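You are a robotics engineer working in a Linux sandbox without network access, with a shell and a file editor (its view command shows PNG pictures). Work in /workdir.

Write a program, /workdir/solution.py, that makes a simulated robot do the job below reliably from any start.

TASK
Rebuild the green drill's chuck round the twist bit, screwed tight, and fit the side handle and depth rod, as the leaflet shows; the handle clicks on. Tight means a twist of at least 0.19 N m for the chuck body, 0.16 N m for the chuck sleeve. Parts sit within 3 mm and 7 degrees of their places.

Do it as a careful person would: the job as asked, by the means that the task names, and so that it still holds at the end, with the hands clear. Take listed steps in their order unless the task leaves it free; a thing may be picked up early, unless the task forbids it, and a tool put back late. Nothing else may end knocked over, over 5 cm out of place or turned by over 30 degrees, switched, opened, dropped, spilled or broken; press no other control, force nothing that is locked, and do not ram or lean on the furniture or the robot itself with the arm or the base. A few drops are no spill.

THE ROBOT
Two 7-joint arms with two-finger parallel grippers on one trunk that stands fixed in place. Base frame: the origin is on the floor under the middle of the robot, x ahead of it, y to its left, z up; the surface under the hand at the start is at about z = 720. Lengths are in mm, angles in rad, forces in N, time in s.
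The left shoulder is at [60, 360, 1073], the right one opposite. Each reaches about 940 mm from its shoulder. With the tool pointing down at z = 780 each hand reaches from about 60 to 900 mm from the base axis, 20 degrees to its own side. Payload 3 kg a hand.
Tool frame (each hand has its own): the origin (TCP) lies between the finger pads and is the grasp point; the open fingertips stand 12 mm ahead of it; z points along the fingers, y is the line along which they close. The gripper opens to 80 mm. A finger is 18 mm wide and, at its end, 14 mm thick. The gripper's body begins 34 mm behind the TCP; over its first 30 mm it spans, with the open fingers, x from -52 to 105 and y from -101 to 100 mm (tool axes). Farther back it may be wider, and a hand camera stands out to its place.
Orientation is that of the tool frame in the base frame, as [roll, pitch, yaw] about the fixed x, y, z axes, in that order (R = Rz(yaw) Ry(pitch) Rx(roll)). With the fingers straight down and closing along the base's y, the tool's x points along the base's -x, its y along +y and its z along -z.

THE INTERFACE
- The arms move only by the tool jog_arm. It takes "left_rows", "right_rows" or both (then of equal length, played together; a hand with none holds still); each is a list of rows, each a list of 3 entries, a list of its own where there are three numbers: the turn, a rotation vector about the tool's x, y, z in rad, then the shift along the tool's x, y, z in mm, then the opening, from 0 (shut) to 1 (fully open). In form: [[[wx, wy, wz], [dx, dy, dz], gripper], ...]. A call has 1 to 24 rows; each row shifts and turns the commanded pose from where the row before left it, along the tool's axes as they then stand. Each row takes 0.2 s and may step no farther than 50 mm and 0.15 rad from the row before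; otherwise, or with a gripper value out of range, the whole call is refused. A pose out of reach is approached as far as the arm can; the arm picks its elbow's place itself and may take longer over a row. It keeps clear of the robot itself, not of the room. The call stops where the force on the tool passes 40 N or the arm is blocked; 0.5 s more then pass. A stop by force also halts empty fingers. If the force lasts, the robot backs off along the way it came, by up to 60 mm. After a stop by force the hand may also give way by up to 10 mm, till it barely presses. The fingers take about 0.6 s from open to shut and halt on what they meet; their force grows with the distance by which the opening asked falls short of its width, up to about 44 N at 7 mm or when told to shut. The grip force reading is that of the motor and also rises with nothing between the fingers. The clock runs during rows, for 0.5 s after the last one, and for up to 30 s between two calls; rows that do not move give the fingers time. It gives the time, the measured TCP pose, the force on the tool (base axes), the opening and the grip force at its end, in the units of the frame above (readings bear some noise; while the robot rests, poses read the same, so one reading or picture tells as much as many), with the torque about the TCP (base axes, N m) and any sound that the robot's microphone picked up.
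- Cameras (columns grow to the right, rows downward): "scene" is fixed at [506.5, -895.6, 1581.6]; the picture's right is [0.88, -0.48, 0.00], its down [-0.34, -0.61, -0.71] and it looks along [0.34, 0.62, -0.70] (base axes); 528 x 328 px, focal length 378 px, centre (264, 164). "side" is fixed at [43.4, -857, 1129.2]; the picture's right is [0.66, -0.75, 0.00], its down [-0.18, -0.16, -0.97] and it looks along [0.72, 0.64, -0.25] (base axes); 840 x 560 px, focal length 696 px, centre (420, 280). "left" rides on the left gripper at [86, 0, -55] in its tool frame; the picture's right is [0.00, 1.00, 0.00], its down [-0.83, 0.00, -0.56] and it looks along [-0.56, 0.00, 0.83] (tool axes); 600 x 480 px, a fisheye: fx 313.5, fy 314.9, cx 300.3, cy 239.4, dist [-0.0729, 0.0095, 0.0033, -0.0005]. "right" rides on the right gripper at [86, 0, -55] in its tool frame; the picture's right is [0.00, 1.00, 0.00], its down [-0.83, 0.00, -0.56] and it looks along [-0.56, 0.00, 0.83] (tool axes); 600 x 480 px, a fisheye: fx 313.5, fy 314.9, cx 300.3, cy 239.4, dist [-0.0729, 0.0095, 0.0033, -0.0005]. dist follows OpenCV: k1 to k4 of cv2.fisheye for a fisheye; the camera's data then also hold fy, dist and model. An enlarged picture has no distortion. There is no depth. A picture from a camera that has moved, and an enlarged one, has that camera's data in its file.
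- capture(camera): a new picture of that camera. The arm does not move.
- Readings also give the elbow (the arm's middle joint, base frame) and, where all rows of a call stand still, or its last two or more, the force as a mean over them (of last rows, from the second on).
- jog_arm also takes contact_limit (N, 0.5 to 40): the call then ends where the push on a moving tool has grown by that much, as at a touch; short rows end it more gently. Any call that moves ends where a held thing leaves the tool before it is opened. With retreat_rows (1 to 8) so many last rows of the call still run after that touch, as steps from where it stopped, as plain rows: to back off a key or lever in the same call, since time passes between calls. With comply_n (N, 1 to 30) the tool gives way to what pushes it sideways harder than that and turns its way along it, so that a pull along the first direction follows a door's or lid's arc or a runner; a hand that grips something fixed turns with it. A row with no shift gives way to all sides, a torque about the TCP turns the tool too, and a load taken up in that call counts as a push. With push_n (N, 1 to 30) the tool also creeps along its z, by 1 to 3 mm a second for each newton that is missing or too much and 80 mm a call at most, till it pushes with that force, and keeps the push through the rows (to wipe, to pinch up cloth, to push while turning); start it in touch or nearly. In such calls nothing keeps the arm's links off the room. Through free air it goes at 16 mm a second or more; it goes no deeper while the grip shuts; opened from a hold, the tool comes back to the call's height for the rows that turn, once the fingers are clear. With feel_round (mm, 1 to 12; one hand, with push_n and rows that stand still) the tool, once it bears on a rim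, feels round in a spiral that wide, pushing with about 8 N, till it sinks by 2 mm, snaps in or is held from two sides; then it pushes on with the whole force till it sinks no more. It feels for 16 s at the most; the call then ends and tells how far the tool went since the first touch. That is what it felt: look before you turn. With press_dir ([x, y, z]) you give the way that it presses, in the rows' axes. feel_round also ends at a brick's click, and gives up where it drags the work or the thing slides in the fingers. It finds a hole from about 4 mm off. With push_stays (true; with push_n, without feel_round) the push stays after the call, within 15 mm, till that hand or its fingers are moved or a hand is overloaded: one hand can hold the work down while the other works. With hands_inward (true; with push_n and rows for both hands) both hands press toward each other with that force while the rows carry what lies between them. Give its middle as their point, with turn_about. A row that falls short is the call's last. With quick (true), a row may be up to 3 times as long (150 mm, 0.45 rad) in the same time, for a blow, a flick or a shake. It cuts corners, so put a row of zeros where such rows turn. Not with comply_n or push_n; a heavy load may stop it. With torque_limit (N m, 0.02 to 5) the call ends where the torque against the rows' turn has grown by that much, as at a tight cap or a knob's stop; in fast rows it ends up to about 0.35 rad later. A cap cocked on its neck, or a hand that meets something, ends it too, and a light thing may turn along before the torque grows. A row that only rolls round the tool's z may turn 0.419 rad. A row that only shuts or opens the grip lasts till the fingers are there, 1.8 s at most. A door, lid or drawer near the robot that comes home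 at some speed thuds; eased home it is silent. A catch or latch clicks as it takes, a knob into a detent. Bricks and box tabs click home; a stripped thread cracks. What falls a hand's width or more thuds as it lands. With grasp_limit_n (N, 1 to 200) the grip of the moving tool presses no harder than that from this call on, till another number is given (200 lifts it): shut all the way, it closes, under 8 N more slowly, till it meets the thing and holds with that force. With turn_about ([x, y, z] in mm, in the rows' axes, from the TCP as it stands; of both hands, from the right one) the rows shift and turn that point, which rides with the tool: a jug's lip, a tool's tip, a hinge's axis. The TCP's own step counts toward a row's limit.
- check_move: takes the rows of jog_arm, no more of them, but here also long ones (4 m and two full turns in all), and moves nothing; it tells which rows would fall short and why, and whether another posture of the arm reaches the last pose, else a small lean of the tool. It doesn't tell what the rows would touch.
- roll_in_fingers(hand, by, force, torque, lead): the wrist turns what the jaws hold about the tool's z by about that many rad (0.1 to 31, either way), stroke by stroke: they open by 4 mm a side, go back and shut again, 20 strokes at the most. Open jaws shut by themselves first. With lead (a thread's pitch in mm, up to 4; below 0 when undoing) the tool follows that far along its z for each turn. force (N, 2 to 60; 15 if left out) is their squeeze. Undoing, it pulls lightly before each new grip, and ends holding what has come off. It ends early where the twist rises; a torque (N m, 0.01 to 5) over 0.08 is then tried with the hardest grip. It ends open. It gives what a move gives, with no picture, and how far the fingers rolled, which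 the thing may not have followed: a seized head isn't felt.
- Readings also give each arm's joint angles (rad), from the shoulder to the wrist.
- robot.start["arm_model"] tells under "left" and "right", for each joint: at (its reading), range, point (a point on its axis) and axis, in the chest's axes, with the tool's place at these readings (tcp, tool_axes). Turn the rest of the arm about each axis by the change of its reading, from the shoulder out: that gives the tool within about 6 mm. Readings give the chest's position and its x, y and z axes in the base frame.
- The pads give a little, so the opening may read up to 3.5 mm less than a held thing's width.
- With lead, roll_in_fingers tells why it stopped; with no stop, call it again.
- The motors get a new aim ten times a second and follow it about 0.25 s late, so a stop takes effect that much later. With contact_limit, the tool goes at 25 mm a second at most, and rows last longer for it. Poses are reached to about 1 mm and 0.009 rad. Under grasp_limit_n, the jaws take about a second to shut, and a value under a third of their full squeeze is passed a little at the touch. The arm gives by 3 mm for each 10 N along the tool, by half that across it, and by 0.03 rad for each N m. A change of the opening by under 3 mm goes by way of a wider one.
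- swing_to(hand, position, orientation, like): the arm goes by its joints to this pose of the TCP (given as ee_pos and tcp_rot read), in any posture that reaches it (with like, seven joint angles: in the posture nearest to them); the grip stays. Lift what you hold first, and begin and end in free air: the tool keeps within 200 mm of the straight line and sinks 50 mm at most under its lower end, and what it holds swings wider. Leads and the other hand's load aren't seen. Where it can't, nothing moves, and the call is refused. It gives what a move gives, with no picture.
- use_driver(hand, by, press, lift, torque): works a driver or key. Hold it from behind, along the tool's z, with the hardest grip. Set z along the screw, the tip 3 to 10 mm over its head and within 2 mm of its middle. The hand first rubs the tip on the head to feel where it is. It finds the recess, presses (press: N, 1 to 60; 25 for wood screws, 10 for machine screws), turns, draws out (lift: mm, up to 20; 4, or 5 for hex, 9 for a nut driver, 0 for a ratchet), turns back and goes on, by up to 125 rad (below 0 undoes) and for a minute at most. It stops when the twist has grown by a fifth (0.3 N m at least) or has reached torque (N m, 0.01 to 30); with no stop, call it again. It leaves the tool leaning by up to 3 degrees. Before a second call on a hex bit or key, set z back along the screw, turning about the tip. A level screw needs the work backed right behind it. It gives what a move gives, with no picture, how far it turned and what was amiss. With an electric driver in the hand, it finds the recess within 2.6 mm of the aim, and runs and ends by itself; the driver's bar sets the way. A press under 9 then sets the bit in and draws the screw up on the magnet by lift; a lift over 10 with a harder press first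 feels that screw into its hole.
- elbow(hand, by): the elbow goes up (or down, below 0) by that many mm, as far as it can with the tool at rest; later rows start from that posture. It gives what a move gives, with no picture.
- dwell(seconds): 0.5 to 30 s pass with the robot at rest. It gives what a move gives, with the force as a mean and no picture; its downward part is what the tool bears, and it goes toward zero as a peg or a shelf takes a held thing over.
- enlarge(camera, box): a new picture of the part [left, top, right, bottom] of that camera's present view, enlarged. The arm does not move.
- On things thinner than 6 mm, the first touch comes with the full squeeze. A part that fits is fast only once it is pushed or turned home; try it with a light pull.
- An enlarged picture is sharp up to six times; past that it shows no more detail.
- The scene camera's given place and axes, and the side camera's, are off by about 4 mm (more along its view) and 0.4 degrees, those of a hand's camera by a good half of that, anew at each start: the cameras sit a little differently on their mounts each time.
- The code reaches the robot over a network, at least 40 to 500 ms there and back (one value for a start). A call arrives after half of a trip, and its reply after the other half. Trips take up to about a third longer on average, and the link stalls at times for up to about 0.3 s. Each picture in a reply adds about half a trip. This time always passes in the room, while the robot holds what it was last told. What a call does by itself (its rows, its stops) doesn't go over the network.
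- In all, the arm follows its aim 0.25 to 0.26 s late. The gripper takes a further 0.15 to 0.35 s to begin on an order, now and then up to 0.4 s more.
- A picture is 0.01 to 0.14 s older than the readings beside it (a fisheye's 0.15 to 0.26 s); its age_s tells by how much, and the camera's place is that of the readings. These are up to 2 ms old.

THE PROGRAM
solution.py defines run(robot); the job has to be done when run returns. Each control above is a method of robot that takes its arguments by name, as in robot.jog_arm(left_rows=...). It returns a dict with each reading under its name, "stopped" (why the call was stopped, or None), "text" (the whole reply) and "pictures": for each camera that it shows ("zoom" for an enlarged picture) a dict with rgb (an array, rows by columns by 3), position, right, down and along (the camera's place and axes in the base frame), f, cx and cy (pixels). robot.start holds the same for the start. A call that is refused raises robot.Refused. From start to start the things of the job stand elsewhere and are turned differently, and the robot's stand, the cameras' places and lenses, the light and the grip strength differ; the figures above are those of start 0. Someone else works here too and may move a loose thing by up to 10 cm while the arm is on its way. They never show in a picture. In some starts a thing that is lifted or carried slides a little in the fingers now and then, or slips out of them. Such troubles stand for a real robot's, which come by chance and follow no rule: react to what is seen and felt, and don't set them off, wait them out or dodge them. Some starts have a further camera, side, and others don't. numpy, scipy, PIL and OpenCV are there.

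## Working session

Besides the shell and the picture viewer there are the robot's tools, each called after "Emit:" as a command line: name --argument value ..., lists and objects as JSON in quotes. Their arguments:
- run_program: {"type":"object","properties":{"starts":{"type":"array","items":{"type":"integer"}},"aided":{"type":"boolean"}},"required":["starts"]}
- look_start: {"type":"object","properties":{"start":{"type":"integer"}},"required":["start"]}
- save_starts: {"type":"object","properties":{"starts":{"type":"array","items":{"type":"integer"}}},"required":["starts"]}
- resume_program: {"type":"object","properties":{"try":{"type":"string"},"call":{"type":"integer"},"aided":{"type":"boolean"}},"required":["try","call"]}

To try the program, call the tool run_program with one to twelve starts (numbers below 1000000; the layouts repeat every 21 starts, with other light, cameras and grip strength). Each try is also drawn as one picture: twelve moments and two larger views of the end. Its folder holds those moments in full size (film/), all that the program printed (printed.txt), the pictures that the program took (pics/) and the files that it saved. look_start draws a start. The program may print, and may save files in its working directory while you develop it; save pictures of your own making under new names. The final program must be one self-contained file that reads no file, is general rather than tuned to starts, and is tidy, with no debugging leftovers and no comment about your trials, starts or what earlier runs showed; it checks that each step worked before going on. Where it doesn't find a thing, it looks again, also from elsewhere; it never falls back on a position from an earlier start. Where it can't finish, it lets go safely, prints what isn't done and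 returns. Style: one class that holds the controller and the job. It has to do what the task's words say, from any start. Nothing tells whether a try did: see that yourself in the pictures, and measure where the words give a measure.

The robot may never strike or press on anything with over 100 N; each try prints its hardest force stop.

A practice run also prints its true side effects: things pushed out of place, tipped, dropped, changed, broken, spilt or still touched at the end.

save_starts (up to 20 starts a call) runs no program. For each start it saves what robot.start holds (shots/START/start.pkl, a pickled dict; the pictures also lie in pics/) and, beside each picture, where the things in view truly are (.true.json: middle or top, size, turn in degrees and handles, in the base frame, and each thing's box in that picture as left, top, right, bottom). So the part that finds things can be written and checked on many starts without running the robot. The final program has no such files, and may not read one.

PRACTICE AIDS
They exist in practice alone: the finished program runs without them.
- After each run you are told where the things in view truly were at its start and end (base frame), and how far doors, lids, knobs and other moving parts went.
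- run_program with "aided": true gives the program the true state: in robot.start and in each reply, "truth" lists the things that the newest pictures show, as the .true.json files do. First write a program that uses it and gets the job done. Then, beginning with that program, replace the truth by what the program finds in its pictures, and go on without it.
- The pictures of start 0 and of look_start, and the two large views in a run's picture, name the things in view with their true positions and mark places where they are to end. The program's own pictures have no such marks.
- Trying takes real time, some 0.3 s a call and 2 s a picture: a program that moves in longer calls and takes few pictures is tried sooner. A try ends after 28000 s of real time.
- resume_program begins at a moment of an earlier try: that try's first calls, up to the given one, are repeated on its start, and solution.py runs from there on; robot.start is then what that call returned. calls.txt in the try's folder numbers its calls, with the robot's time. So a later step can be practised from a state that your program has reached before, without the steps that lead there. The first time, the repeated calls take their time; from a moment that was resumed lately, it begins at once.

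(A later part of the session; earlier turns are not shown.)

```bash
cd /workdir && cat build.sh ed.py && cat a.py
```

```text
#!/bin/bash
cd /workdir; cat a.py b.py > main.py; python -m pyflakes main.py 2>/dev/null; python -c "import main"
def sub(s,old,new):
    assert s.count(old)==1,(s.count(old),old)
    return s.replace(old,new)
def between(s,start,end,new):
    i=s.index(start); j=s.index(end,i); return s[:i]+new+s[j:]
a=open('/workdir/a.py').read(); b=open('/workdir/b.py').read()
def save(a,b):
    open('/workdir/a.py','w').write(a); open('/workdir/b.py','w').write(b)
"""Rebuilds the drill's chuck round the twist bit and fits the side handle and the depth rod.

Lengths are in mm and angles in rad. A pose is a 4 x 4 matrix; a hold is the pose of a part in the
tool's frame. Things are found as patches in the hand cameras' pictures and measured by fitting
their edges. A part that no hand can take straight to its place is set down and gripped anew.
"""
from itertools import product
from types import SimpleNamespace as Record

import cv2
import numpy as np
from scipy.sparse.csgraph import shortest_path
from scipy.spatial import ConvexHull, cKDTree
from scipy.spatial.transform import Rotation as Rot

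DEG = np.pi / 180
UP = np.array([0.0, 0.0, 1.0])
DOWN = np.diag([-1.0, 1.0, -1.0])
SIDE = {'right': 1, 'left': -1}
TABLE = 720.0
PAD = 3.8                   # the pads' middle along the tool's z
LEAST_ROOM = 3.0            # what the hand keeps from things that it is not to touch


# ---------------------------------------------------------------- poses

def pose(p=(0, 0, 0), turn=(0, 0, 0)):
    T = np.eye(4)
    T[:3, :3] = turn if np.ndim(turn) == 2 else Rot.from_rotvec(turn).as_matrix()
    T[:3, 3] = p
    return T


def upright(p=(0, 0, 0), yaw=0.0):
    return pose(p, yaw * UP)


def inv(T):
    return np.linalg.inv(T)


def apply(T, X):
    return np.asarray(X, float) @ T[:3, :3].T + T[:3, 3]


def shifted(T, by):
    return pose(by) @ T


def raised(T, by):
    return shifted(T, by * UP)


def turned(T, centre, turn):
    return pose(centre, turn) @ shifted(T, -np.asarray(centre))


def yaw_of(T):
    return np.arctan2(T[1, 0], T[0, 0])


def wrap(a, period=2 * np.pi):
    return (a + period / 2) % period - period / 2


def gap(A, B):
    """The distance and the angle between two poses."""
    return np.linalg.norm(A[:3, 3] - B[:3, 3]), Rot.from_matrix(A[:3, :3].T @ B[:3, :3]).magnitude()


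def swing(a, b):
    """The shortest turn from the direction a to the direction b, as a rotation vector."""
    axis = np.cross(a, b)
    size = np.linalg.norm(axis)
    return (axis / size if size > 1e-9 else np.array([0.0, 1.0, 0.0])) * np.arctan2(size, np.dot(a, b))


def tool_at(p, yaw=0.0, lean=0.0, back=PAD):
    """A tool pose with p between the pads. The camera sits opposite to yaw; the fingers lean toward yaw."""
    R = Rot.from_euler('ZY', [yaw, -lean]).as_matrix() @ DOWN
    return pose(np.asarray(p, float) - back * R[:, 2], R)


def wrist_yaw(hand, T):
    """The yaw of one or more tool poses, within that wrist's range."""
    middle = SIDE[hand] * 62 * DEG
    return middle + wrap(np.arctan2(-T[..., 1, 0] - T[..., 0, 1], T[..., 1, 1] - T[..., 0, 0]) - middle)


def split(hand, T):
    """A tool pose as position, lean (a rotation vector) and yaw."""
    return np.r_[T[:3, 3], swing(-UP, T[:3, 2]), wrist_yaw(hand, T)]


def line(hand, A, B, step, turn, eased=False):
    """The poses after A on the straight way to B; if eased, they close up toward both ends."""
    a = split(hand, A)
    d = split(hand, B) - a
    n = max(np.linalg.norm(d[:3]) / step, (np.linalg.norm(d[3:6]) + abs(d[6])) / turn, 0.1)
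    n = int(np.ceil(1.5 * n + 1 if eased else n))
    s = np.arange(1, n + 1) / n
    s = s * s * (3 - 2 * s) if eased else s
    return [pose(v[:3], v[3:6]) @ upright(yaw=v[6]) @ pose(turn=DOWN) for v in a + np.outer(s, d)]


# ---------------------------------------------------------------- shapes
# A shape has convex solids, whose outline is seen, and marks: edges on its faces. An edge is
# sampled as rows of point, direction and the normal of its face.

def lathe(*profile, at=(0, 0)):
    a = np.arange(48) * np.pi / 24
    return np.vstack([np.c_[at[0] + r * np.cos(a), at[1] + r * np.sin(a), np.full(48, z)] for r, z in profile])


def mirrored(*corners):
    return np.array([(x, s * y, z) for x, y, z in corners for s in (-1, 1)], float)


def block(lo, hi):
    return np.array(list(product(*zip(lo, hi))), float)


def circle(r, z, n, at=(0, 0), flank=False):
    a = (np.arange(n) + 0.5) * 2 * np.pi / n
    out = np.c_[np.cos(a), np.sin(a), np.zeros(n)]
    return np.c_[r * out + (*at, z), np.cross(UP, out), out if flank else np.tile(UP, (n, 1))]


def segment(a, b, n, normal=UP):
    a, b = np.array(a, float), np.array(b, float)
    along = np.linspace(0.15, 0.85, n)[:, None]
    return np.c_[a + along * (b - a), np.tile(np.r_[(b - a) / np.linalg.norm(b - a), normal], (n, 1))]


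def polygon(corners, n, normal=UP):
    return np.vstack([segment(a, b, n, normal) for a, b in zip(corners, np.roll(corners, -1, 0))])


def rectangle(lo, hi, z, n, flank=False):
    E = polygon([(lo[0], lo[1], z), (hi[0], lo[1], z), (hi[0], hi[1], z), (lo[0], hi[1], z)], n)
    return np.c_[E[:, :6], np.cross(E[:, 3:6], UP)] if flank else E


def shape(solids=(), marks=(), step=1.5, floor=-np.inf):
    """step: the spacing of the outline's samples; floor: the height under which it is hidden."""
    marks = np.vstack(marks) if len(marks) else np.zeros((0, 9))
    return Record(solids=list(solids), marks=marks, step=step, floor=floor, points=np.vstack([*solids, marks[:, :3]]))


def sunk(form, depth):
    """A shape that stands that deep in a hole."""
    return shape(form.solids, step=form.step, floor=depth + 1) if depth else form


def finger_edges(width, side):
    ends = np.array([[(7.91, 9.6, 10.22), (8.49, 9.41, -4.6)], [(9.04, 8.1, -4.82), (-8.88, 8.1, -4.87)],
                     [(8.51, 0, -4.6), (8.49, 9.41, -4.6)], [(-8.46, -0.11, -4.88), (-8.88, 8.1, -4.87)],
                     [(5.85, -0.21, 12.33), (8.34, 14.18, 10.8)], [(8.34, 14.18, 10.8), (8.21, 14.45, -5.25)]])
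    return np.vstack([segment(a, b, 14, (1, 0, 0)) for a, b in (ends + (0, width / 2, 0)) * (1, side, 1)])


def finger_solids(width):
    """The fingers and the near part of the gripper's body, as the hand's camera sees them."""
    w = width / 2
    tip = block((-9.3, w - 0.5, -5.5), (9.3, w + 15, 12.8))
    shank = np.vstack([block((-9.5, w + 7.5, -5), (9.5, w + 17, -5)), block((-12, w + 15, -36), (12, w + 32, -22))])
    return [s * (1, side, 1) for s in (tip, shank) for side in (-1, 1)] + [block((-25, -60, -60), (25, 60, -34))]


def hand_boxes(width):
    """Boxes round the fingers, the gripper's body, its camera and the wrist, in the tool's frame."""
    w = width / 2
    finger = np.array([[(-8.5, w, -5), (8.5, w + 14.5, 12.3)], [(-9.5, w + 8, -13), (9.5, w + 21, -5)],
                       [(-10, w + 10, -34), (10, w + 27, -13)]])
    rest = [[(-25, -103, -112), (25, 103, -34)], [(-15, 40, -130), (15, 103, -112)], [(-52, -22, -90), (-25, 22, -46)],
            [(72, -16, -90), (111, 16, -50)], [(25, -10, -108), (74, 10, -70)], [(0, -70, -152), (55, -20, -108)],
            [(25, -92, -152), (80, -45, -108)], [(-47, -24, -280), (47, 24, -108)], [(-24, -47, -280), (24, 47, -108)],
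            [(-37, -37, -280), (37, 37, -108)]]
    return np.vstack([finger, np.sort(finger * (1, -1, 1), 1), rest])


# The drill's frame lies on top of its collar, with x along the pistol grip.
NOSE_HEIGHT = 220.0
NOSE = shape(marks=[circle(4.9, 16.9, 24), circle(8.9, 3.85, 30, flank=True), circle(8.9, 0, 24, flank=True),
                    circle(19.55, 0, 60, flank=True), circle(21.4, -1.8, 60, flank=True),
                    circle(21.4, -21.9, 60, flank=True), circle(26.9, -21.9, 50, flank=True)])
PLATE = block((-71, -58, -220), (188, 73, -204))
DRILL = shape(marks=[np.delete(rectangle(PLATE[0], PLATE[-1], -204, 24), np.s_[48:72], 0), NOSE.marks[::3],
                     *[circle(5, -203, 10, at) for at in ((175, -45), (-56, -45), (175, 59))]])
DRILL_BULK = [lathe((9, 0), (5, 17)), lathe((27, -22), (21.4, 0)),
              lathe((28, -22), (38, -60), (42, -85), (42, -204)), block((30, -24, -204), (160, 24, -135)),
              block((-44, 33, -204), (44, 57, -58)), block((65, 20, -204), (180, 72, -160))]

# The leaflet's frame lies in the middle of its lower edge, with y toward its back.
PAGE = np.array([(-210, 0, 0), (210, 0, 0), (210, 134, 265), (-210, 134, 265)], float)
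LEAFLET = shape(marks=[polygon(PAGE, 30, (0, -0.89, 0.45))])
LEAFLET_BULK = np.vstack([PAGE, PAGE[:2] + (0, 193, 0)])

# Each part's frame lies in the middle of its foot (the handle's: under its ring, x toward the lug).
RING_TOP, LUG = 18.3, 39.8
HANDLE = shape(
    [lathe((28.85, 0), (28.85, RING_TOP)), block((27, -7.4, 0), (47.5, 7.4, RING_TOP)),
     block((-46, -9, 0), (-27, 9, RING_TOP)),
     lathe((10, 42), (14.9, 48), (14.9, 134), (12, 138))[:, ::-1] * (-1, 1, 1) + (0, 0, 15)],
    [circle(21.65, RING_TOP, 60), circle(3.3, RING_TOP, 16, (LUG, 0))], step=3)

BODY_TOP, SLOT, SLOT_DEPTH = 33.0, 9.15, 15.0
SLOTS = [rectangle((4.86, -3.3), (13.44, 3.3), BODY_TOP, 7) @ np.kron(np.eye(3), upright(yaw=k * 120 * DEG)[:3, :3])
< truncated lines 259-306 >
...ngth)[i] + length[i])[:, None], along]
        for other in hulls:
            if other is not hull:
                E = E[outside(E, other)]
        found.append(E[E[:, 2] > form.floor])
    E = np.vstack(found)
    for solid in hiders:
        E = E[outside(E, ConvexHull(flat(solid)))]
    return E


# ---------------------------------------------------------------- fitting shapes to pictures

def view_of(picture, camera, hiders=()):
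    """A picture with its lens, its camera's pose and the solids that may hide a part of it."""
    return Record(log=cv2.GaussianBlur(np.log(picture['rgb'].astype(np.float32) + 12), (0, 0), 1), camera=camera,
                  f=np.array([picture['f'], picture.get('fy') or picture['f']]), dist=picture.get('dist'),
                  centre=np.array([picture['cx'], picture['cy']]), hiders=list(hiders))


def project(view, X):
    c = apply(inv(view.camera), X)
    flat = c[..., :2] / np.maximum(c[..., 2:], 1)
    if view.dist is not None:
        r = np.linalg.norm(flat, axis=-1, keepdims=True) + 1e-9
        flat = flat * np.arctan(r) * np.polyval([*view.dist[::-1], 1], np.arctan(r) ** 2) / r
    return view.f * flat + view.centre


def seen_edges(view, form, T):
    hiders = [apply(inv(T), s) for s in view.hiders]
    return edges(form, apply(inv(T), view.camera[:3, 3]), hiders)


def in_picture(view, E, T):
    """Where edges lie in a picture, their normals, and which of them are inside it."""
    uv = project(view, apply(T, E[:, :3]))
    along = project(view, apply(T, E[:, :3] + 0.05 * E[:, 3:])) - uv
    along /= np.linalg.norm(along, axis=1, keepdims=True) + 1e-12
    inside = ((uv > 4) & (uv < np.array(view.log.shape[1::-1]) - 4)).all(1)
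    return uv, along[:, ::-1] * (1, -1), inside


def scale_at(view, form, T):
    return view.f[0] / np.linalg.norm(apply(T, form.points.mean(0)) - view.camera[:3, 3])


def nearest_edges(view, uv, normal, reach):
    """The offset along each normal to the best edge within reach pixels, and that edge's strength."""
    s = np.arange(-int(reach) - 2, int(reach) + 3.0)
    across = np.linspace(-3, 3, 5)[:, None] * (normal[:, None, None, ::-1] * (1, -1))
    at = (uv[:, None, None] + s[:, None, None] * normal[:, None, None] + across - 0.5).astype(np.float32)
    at = at.reshape(len(uv), -1, 2)
    colour = cv2.remap(view.log, at[..., 0], at[..., 1], cv2.INTER_LINEAR, borderMode=cv2.BORDER_REPLICATE)
    colour = colour.reshape(len(uv), len(s), 5, 3).mean(2)
    slope = np.linalg.norm(colour[:, 2:] - colour[:, :-2], axis=2)
    before, here, after = slope[:, :-2], slope[:, 1:-1], slope[:, 2:]
    merit = ((here >= before) & (here >= after)) * np.minimum(here, 0.25) * np.exp(-1.4 * (s[2:-2] / reach) ** 2)
    best = np.arange(len(uv)), merit.argmax(1)
    a, b, c = before[best], here[best], after[best]
    offset = s[2:-2][best[1]] + np.clip(0.5 * (a - c) / (a - 2 * b + c - 1e-9), -0.5, 0.5)
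    return offset, (merit[best] > 0) * np.clip((b - 0.02) / 0.06, 0, 1)


def fit(views, form, T, spread, about=None, reaches=(1.2, 0.8, 0.5, 0.3, 0.2)):
    """Refines the pose T of a shape. spread: how far it may be off (shift, turn) in the frame about.

    Returns the pose and the share of the shape's edges that the pictures bear out."""
    about = upright(apply(T, form.points.mean(0))) if about is None else about
    spread = np.asarray(spread, float)

    def placed(x):
        return about @ pose(*(x * spread).reshape(2, 3)) @ inv(about) @ T

    x, share = np.zeros(6), 0.0
    for reach in reaches:
        found = []
        for view in views:
            E = seen_edges(view, form, placed(x))
            uv, normal, inside = in_picture(view, E, placed(x))
            if inside.sum() >= 8:
                E, uv, normal = E[inside], uv[inside], normal[inside]
                pixels = max(3.0, reach * scale_at(view, form, T))
                slope = [((project(view, apply(placed(x + 1e-3 * e), E[:, :3])) - uv) * normal).sum(1) for e in np.eye(6)]
                found.append((1e3 * np.transpose(slope), *nearest_edges(view, uv, normal, pixels), np.full(len(E), pixels)))
        if not found:
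            return T, 0.0
        J, miss, weight, size = map(np.concatenate, zip(*found))
        step = np.zeros(6)
        for _ in range(12):
            w = 0.3 * weight / (1 + (4 * (miss - J @ step) / size) ** 2) ** 1.5
            step = np.linalg.solve(J.T @ (J * w[:, None]) + np.eye(6), J.T @ (w * miss) - x)
        x = x + step
        share = np.mean(np.minimum(2 * weight, 1) * (abs(miss - J @ step) < 0.6 * size))
    return placed(x), share


def search(views, form, starts, grain, *spans):
    """The pose whose edges match best, of all start poses shifted by up to each span either way."""
    shifts = np.zeros((1, 3))
    for span in np.array(spans, float):
        n = int(np.ceil(np.linalg.norm(span) / grain))
        shifts = (shifts[:, None] + np.linspace(-1, 1, 2 * n + 1)[:, None] * span).reshape(-1, 3)
    merit = np.zeros((len(starts), len(shifts)))
    for view in views:
        blur = max(1.0, 0.6 * grain * scale_at(view, form, starts[0]))
        soft = cv2.GaussianBlur(view.log, (0, 0), blur)
        slope = np.stack([cv2.Sobel(soft, -1, 1, 0), cv2.Sobel(soft, -1, 0, 1)], -1) * blur
        for i, T in enumerate(starts):
            E = seen_edges(view, form, T)
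            E = E[in_picture(view, E, T)[2]]
            if len(E) < 8:
                continue
            E = E[::1 + len(E) // 150]
            normal = in_picture(view, E, T)[1].astype(np.float32)
            uv = project(view, apply(T, E[:, :3]) + shifts[:, None]).astype(int)
            inside = ((uv >= 0) & (uv < soft.shape[1::-1])).all(2)
            uv *= inside[..., None]
            across = np.einsum('snck,nk->snc', slope[uv[..., 1], uv[..., 0]], normal)
            merit[i] += (np.tanh(np.linalg.norm(across, axis=2)) * inside).mean(1)
    i, k = np.unravel_index(merit.argmax(), merit.shape)
    return shifted(starts[i], shifts[k])


def search_level(views, form, T, grain, span, yaws=(0,)):
    """Searches round the pose T in its level plane."""
    starts = [turned(T, apply(T, form.points.mean(0)), a * DEG * UP) for a in yaws]
    return search(views, form, starts, grain, (span, 0, 0), (0, span, 0))


# ---------------------------------------------------------------- finding things on the table

CELL = 2.0
CHART = np.stack(np.meshgrid(np.arange(500, 1000, CELL), np.arange(-680, 540, CELL), [0.0], indexing='ij'), -1)[:, :, 0]


def chart(view, z, bulk=()):
    """A wide view redrawn on the level z, as the colour's departure from the wood's; nan where hidden."""
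    free = np.zeros(view.log.shape[:2], np.uint8)
    cv2.circle(free, tuple(int(c) for c in view.centre), int(0.98 * view.f[0]), 1, -1)
    free[int(0.85 * len(free)):] = 0
    for solid in (*view.hiders, *bulk):
        cv2.fillConvexPoly(free, cv2.convexHull(project(view, solid).astype(np.int32)), 0)
    uv = (project(view, CHART + z * UP) - 0.5).astype(np.float32)
    colour = cv2.remap(view.log, uv, None, cv2.INTER_LINEAR)
    colour[cv2.remap(free, uv, None, cv2.INTER_NEAREST) == 0] = np.nan
    return colour - np.nanmedian(colour[20:170], (0, 1))


def strongest(views, z, tint, size):
    """The place on the level z that is most strongly tinted over about size mm."""
    level = sum(np.clip(np.nan_to_num(chart(view, z) @ tint), 0, 0.5) for view in views)
    level = cv2.GaussianBlur(level, (0, 0), size / CELL)
    return CHART[np.unravel_index(level.argmax(), level.shape)] + z * UP


def patches(view, form, starts, bulk):
    """Poses in which a part would cover a dark or grey patch of a wide view, the likeliest first."""
    found, charts = [], {}
    for T in starts:
        middle = apply(T, (form.points.min(0) + form.points.max(0)) / 2)
        z = round(middle[2])
        if z not in charts:
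            colour = chart(view, z, bulk)
            dark = np.nan_to_num(-colour.mean(2))
            dark -= (cv2.medianBlur(np.clip(128 + 100 * dark, 0, 255).astype(np.uint8), 61) - 128.0) / 100
            odd = np.maximum((colour[..., 2] - colour[..., 0] - 0.05) / 0.1, (dark - 0.15) / 0.35)
            charts[z] = np.nan_to_num(np.clip(odd, 0, 1), nan=0.2).astype(np.float32)
        half = int(np.linalg.norm(np.ptp(form.points, axis=0)) / 2 / CELL) + 10
        stamp = np.zeros((2 * half + 1,) * 2, np.uint8)
        for solid in form.solids:
            corners = np.round((apply(T, solid) - middle)[:, 1::-1] / CELL + half).astype(np.int32)
            cv2.fillConvexPoly(stamp, cv2.convexHull(corners), 1)
        away = cv2.distanceTransform(1 - stamp, cv2.DIST_L2, 3) * CELL
        border = (away > 3 + 0.15 * (z - TABLE)) & (away < 12 + 0.3 * (z - TABLE))
        score = cv2.filter2D(charts[z], -1, stamp / stamp.sum() - border / border.sum())
        for i, k in np.argwhere((score > 0.25) & (score == cv2.dilate(score, np.ones((15, 15))))):
            found.append((score[i, k], CHART[i, k], shifted(T, (CHART[i, k] - middle) * (1, 1, 0))))
    return sorted(found, key=lambda entry: -entry[0])


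# ---------------------------------------------------------------- reach and room

def postures(model, chest, hand, poses):
    """For each tool pose: how far the joints stay from their ends (-1: out of reach), and their places."""
    poses = np.array(poses)
    lo, hi = np.array(model['range']).T + [[0.06], [-0.06]]
    lo[3], lo[2], hi[2] = 0.47, -0.7, 0.7
    out = poses[:, :2, 3] - model['point'][0][:2]
    q = np.tile([0, 0.7, 0, 1.5, 0, 0.5, 0], (len(poses), 1))
    q[:, 0] = SIDE[hand] * np.arctan2(out[:, 1], out[:, 0])
    q[:, 6] = q[:, 0] - SIDE[hand] * wrist_yaw(hand, poses)
    for _ in range(30):
        q = np.clip(q, lo, hi)
        R, p, axes, points = np.tile(np.eye(3), (len(q), 1, 1)), np.tile(chest, (len(q), 1)), [], []
        for i, (axis, point) in enumerate(zip(np.array(model['axis']), np.array(model['point']))):
            axes.append(R @ axis)
            points.append(R @ point + p)
            R = R @ Rot.from_rotvec(np.outer(q[:, i] - model['at'][i], axis)).as_matrix()
            p = points[-1] - R @ point
        tcp, axes, points = R @ model['tcp'] + p, np.stack(axes, 1), np.stack(points, 1)
        turn = poses[:, :3, :3] @ np.array(model['tool_axes']) @ R.transpose(0, 2, 1)
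        miss = np.c_[(poses[:, :3, 3] - tcp) / 300, Rot.from_matrix(turn).as_rotvec()][..., None]
        reached = np.linalg.norm(miss[..., 0], axis=1) < 0.004
        if reached.all():
            break
        J = np.concatenate([np.cross(axes, tcp[:, None] - points) / 300, axes], 2)
        pull = (J @ miss)[..., 0]
        J = J * ~((q <= lo) & (pull < 0) | (q >= hi) & (pull > 0))[..., None]
        step = (J @ np.linalg.solve(J.transpose(0, 2, 1) @ J + 1e-3 * np.eye(6), miss))[..., 0]
        q = q + step / np.maximum(1, abs(step).max(1, keepdims=True) / 0.3)
    spare = np.maximum(np.minimum(q - lo, hi - q)[:, [3, 5, 6]].min(1), 0)
    return np.where(reached, spare, -1.0), points


def skin(solids, step):
    """Points on the surface of convex solids, about step apart."""
    found = []
    for solid in solids:
        for a, b, c in solid[ConvexHull(solid).simplices]:
            n = int(np.linalg.norm([b - a, c - a], axis=1).max() / step) + 2
            s, t = np.array(np.triu_indices(n + 1)) / n
            found.append(a + np.outer(s, b - a) + np.outer(1 - t, c - a))
    X = np.vstack(found)
    return X[np.unique(np.round(X / step), axis=0, return_index=True)[1]]


def room(T, boxes, points):
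    """The least distance, up to 25 mm, from boxes that ride at T to the points. The table counts for less."""
    middle, half = boxes.mean(1), (boxes[:, 1] - boxes[:, 0]) / 2
    least = min(25.0, LEAST_ROOM + ((apply(T, middle)[:, 2] - half @ abs(T[2, :3])).min() - TABLE) / 2.5)
    X = apply(inv(T), points)
    X = X[((X > boxes.min((0, 1)) - 25) & (X < boxes.max((0, 1)) + 25)).all(1)]
    if len(X):
        least = min(least, np.sqrt((np.maximum(abs(X[:, None] - middle) - half, 0) ** 2).sum(2).min()))
    return least


def cheapest_route(nodes, length, cost):
    """The cheapest chain from the first node to the second. A leg is costed only once it looks worth it."""
    weight = np.array([[length(a, b) for b in nodes] for a in nodes])
    costed = set()
    while True:
        total, before = shortest_path(weight, indices=1, return_predecessors=True)
        if np.isinf(total[0]):
            return None
        chain = [0]
        while chain[-1] != 1:
            chain.append(before[chain[-1]])
        legs = set(zip(chain, chain[1:])) - costed
        if not legs:
            return [nodes[i] for i in chain[1:]]
        for i, k in legs:
            weight[i, k] = weight[k, i] = weight[i, k] + cost(nodes[i], nodes[k])
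            costed |= {(i, k), (k, i)}


# ---------------------------------------------------------------- the parts

def grips(point, width, leans=(0,), yaws=(0, 180), back=PAD, final=False):
    """Ways to grip a part, in its own frame. With a final one it can be put in its place."""
    return [Record(pose=tool_at(point, yaw * DEG, lean * DEG, back), width=width, final=final)
            for yaw in yaws for lean in leans]


def resting(form, up):
    """The pose of a part that lies on the table with its direction up upward."""
    T = pose(turn=swing(np.array(up) / np.linalg.norm(up), UP))
    return raised(T, TABLE - apply(T, form.points)[:, 2].min())


def new_part(name, form, ways, ups, round_part=True):
    return Record(name=name, form=form, grips=ways, rests=[resting(form, up) for up in ups], round=round_part,
                  spins=[upright(yaw=a * DEG) for a in (range(0, 360, 10) if round_part else [0])],
                  skin=skin(form.solids, 4), boxes=np.array([(s.min(0), s.max(0)) for s in form.solids]),
                  pose=None, depth=0.0, last_seen=None)


def new_parts():
    """The handle, the chuck body, the three jaws, the bit, the sleeve and the rod."""
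    leans = (-40, -20, 0, 20, 40)
    handle = grips((0, 0, 12.5), 57.5, yaws=(180, 160, 200), final=True) + grips((-62, 0, 16), 30, leans)
    body = grips((0, 0, 23.5), 30.5, yaws=[0], final=True) + grips((0, 0, 23.5), 30.5, (-45, -25, 25), [0])
    jaw = grips((3, 0, 21.5), 6, final=True) + grips((4.5, 0, 22.5), 6, (-15, -8, 8, 15), final=True)
    jaw += grips((-0.9, 0, 21), 9.8, (-12, 0, 12), (90, 270))
    bit = grips((0, 0, 72), 6, (35, 42, 50), [0], final=True)
    sleeve = grips((0, 0, 15), 42.5, [-52], [0], 6, True) + grips((0, 0, 14), 42.5, (-30, 0, 30), [0])
    rod = grips((0, 0, 114), 6, (38, 45, 52), [0], final=True)
    return [new_part('side handle', HANDLE, handle, [UP], False), new_part('chuck body', BODY, body, [UP]),
            *[new_part('chuck jaw', JAW, jaw, [UP], False) for _ in range(3)], new_part('twist bit', BIT, bit, []),
            new_part('chuck sleeve', SLEEVE, sleeve, [UP]), new_part('depth rod', ROD, rod, [])]
```

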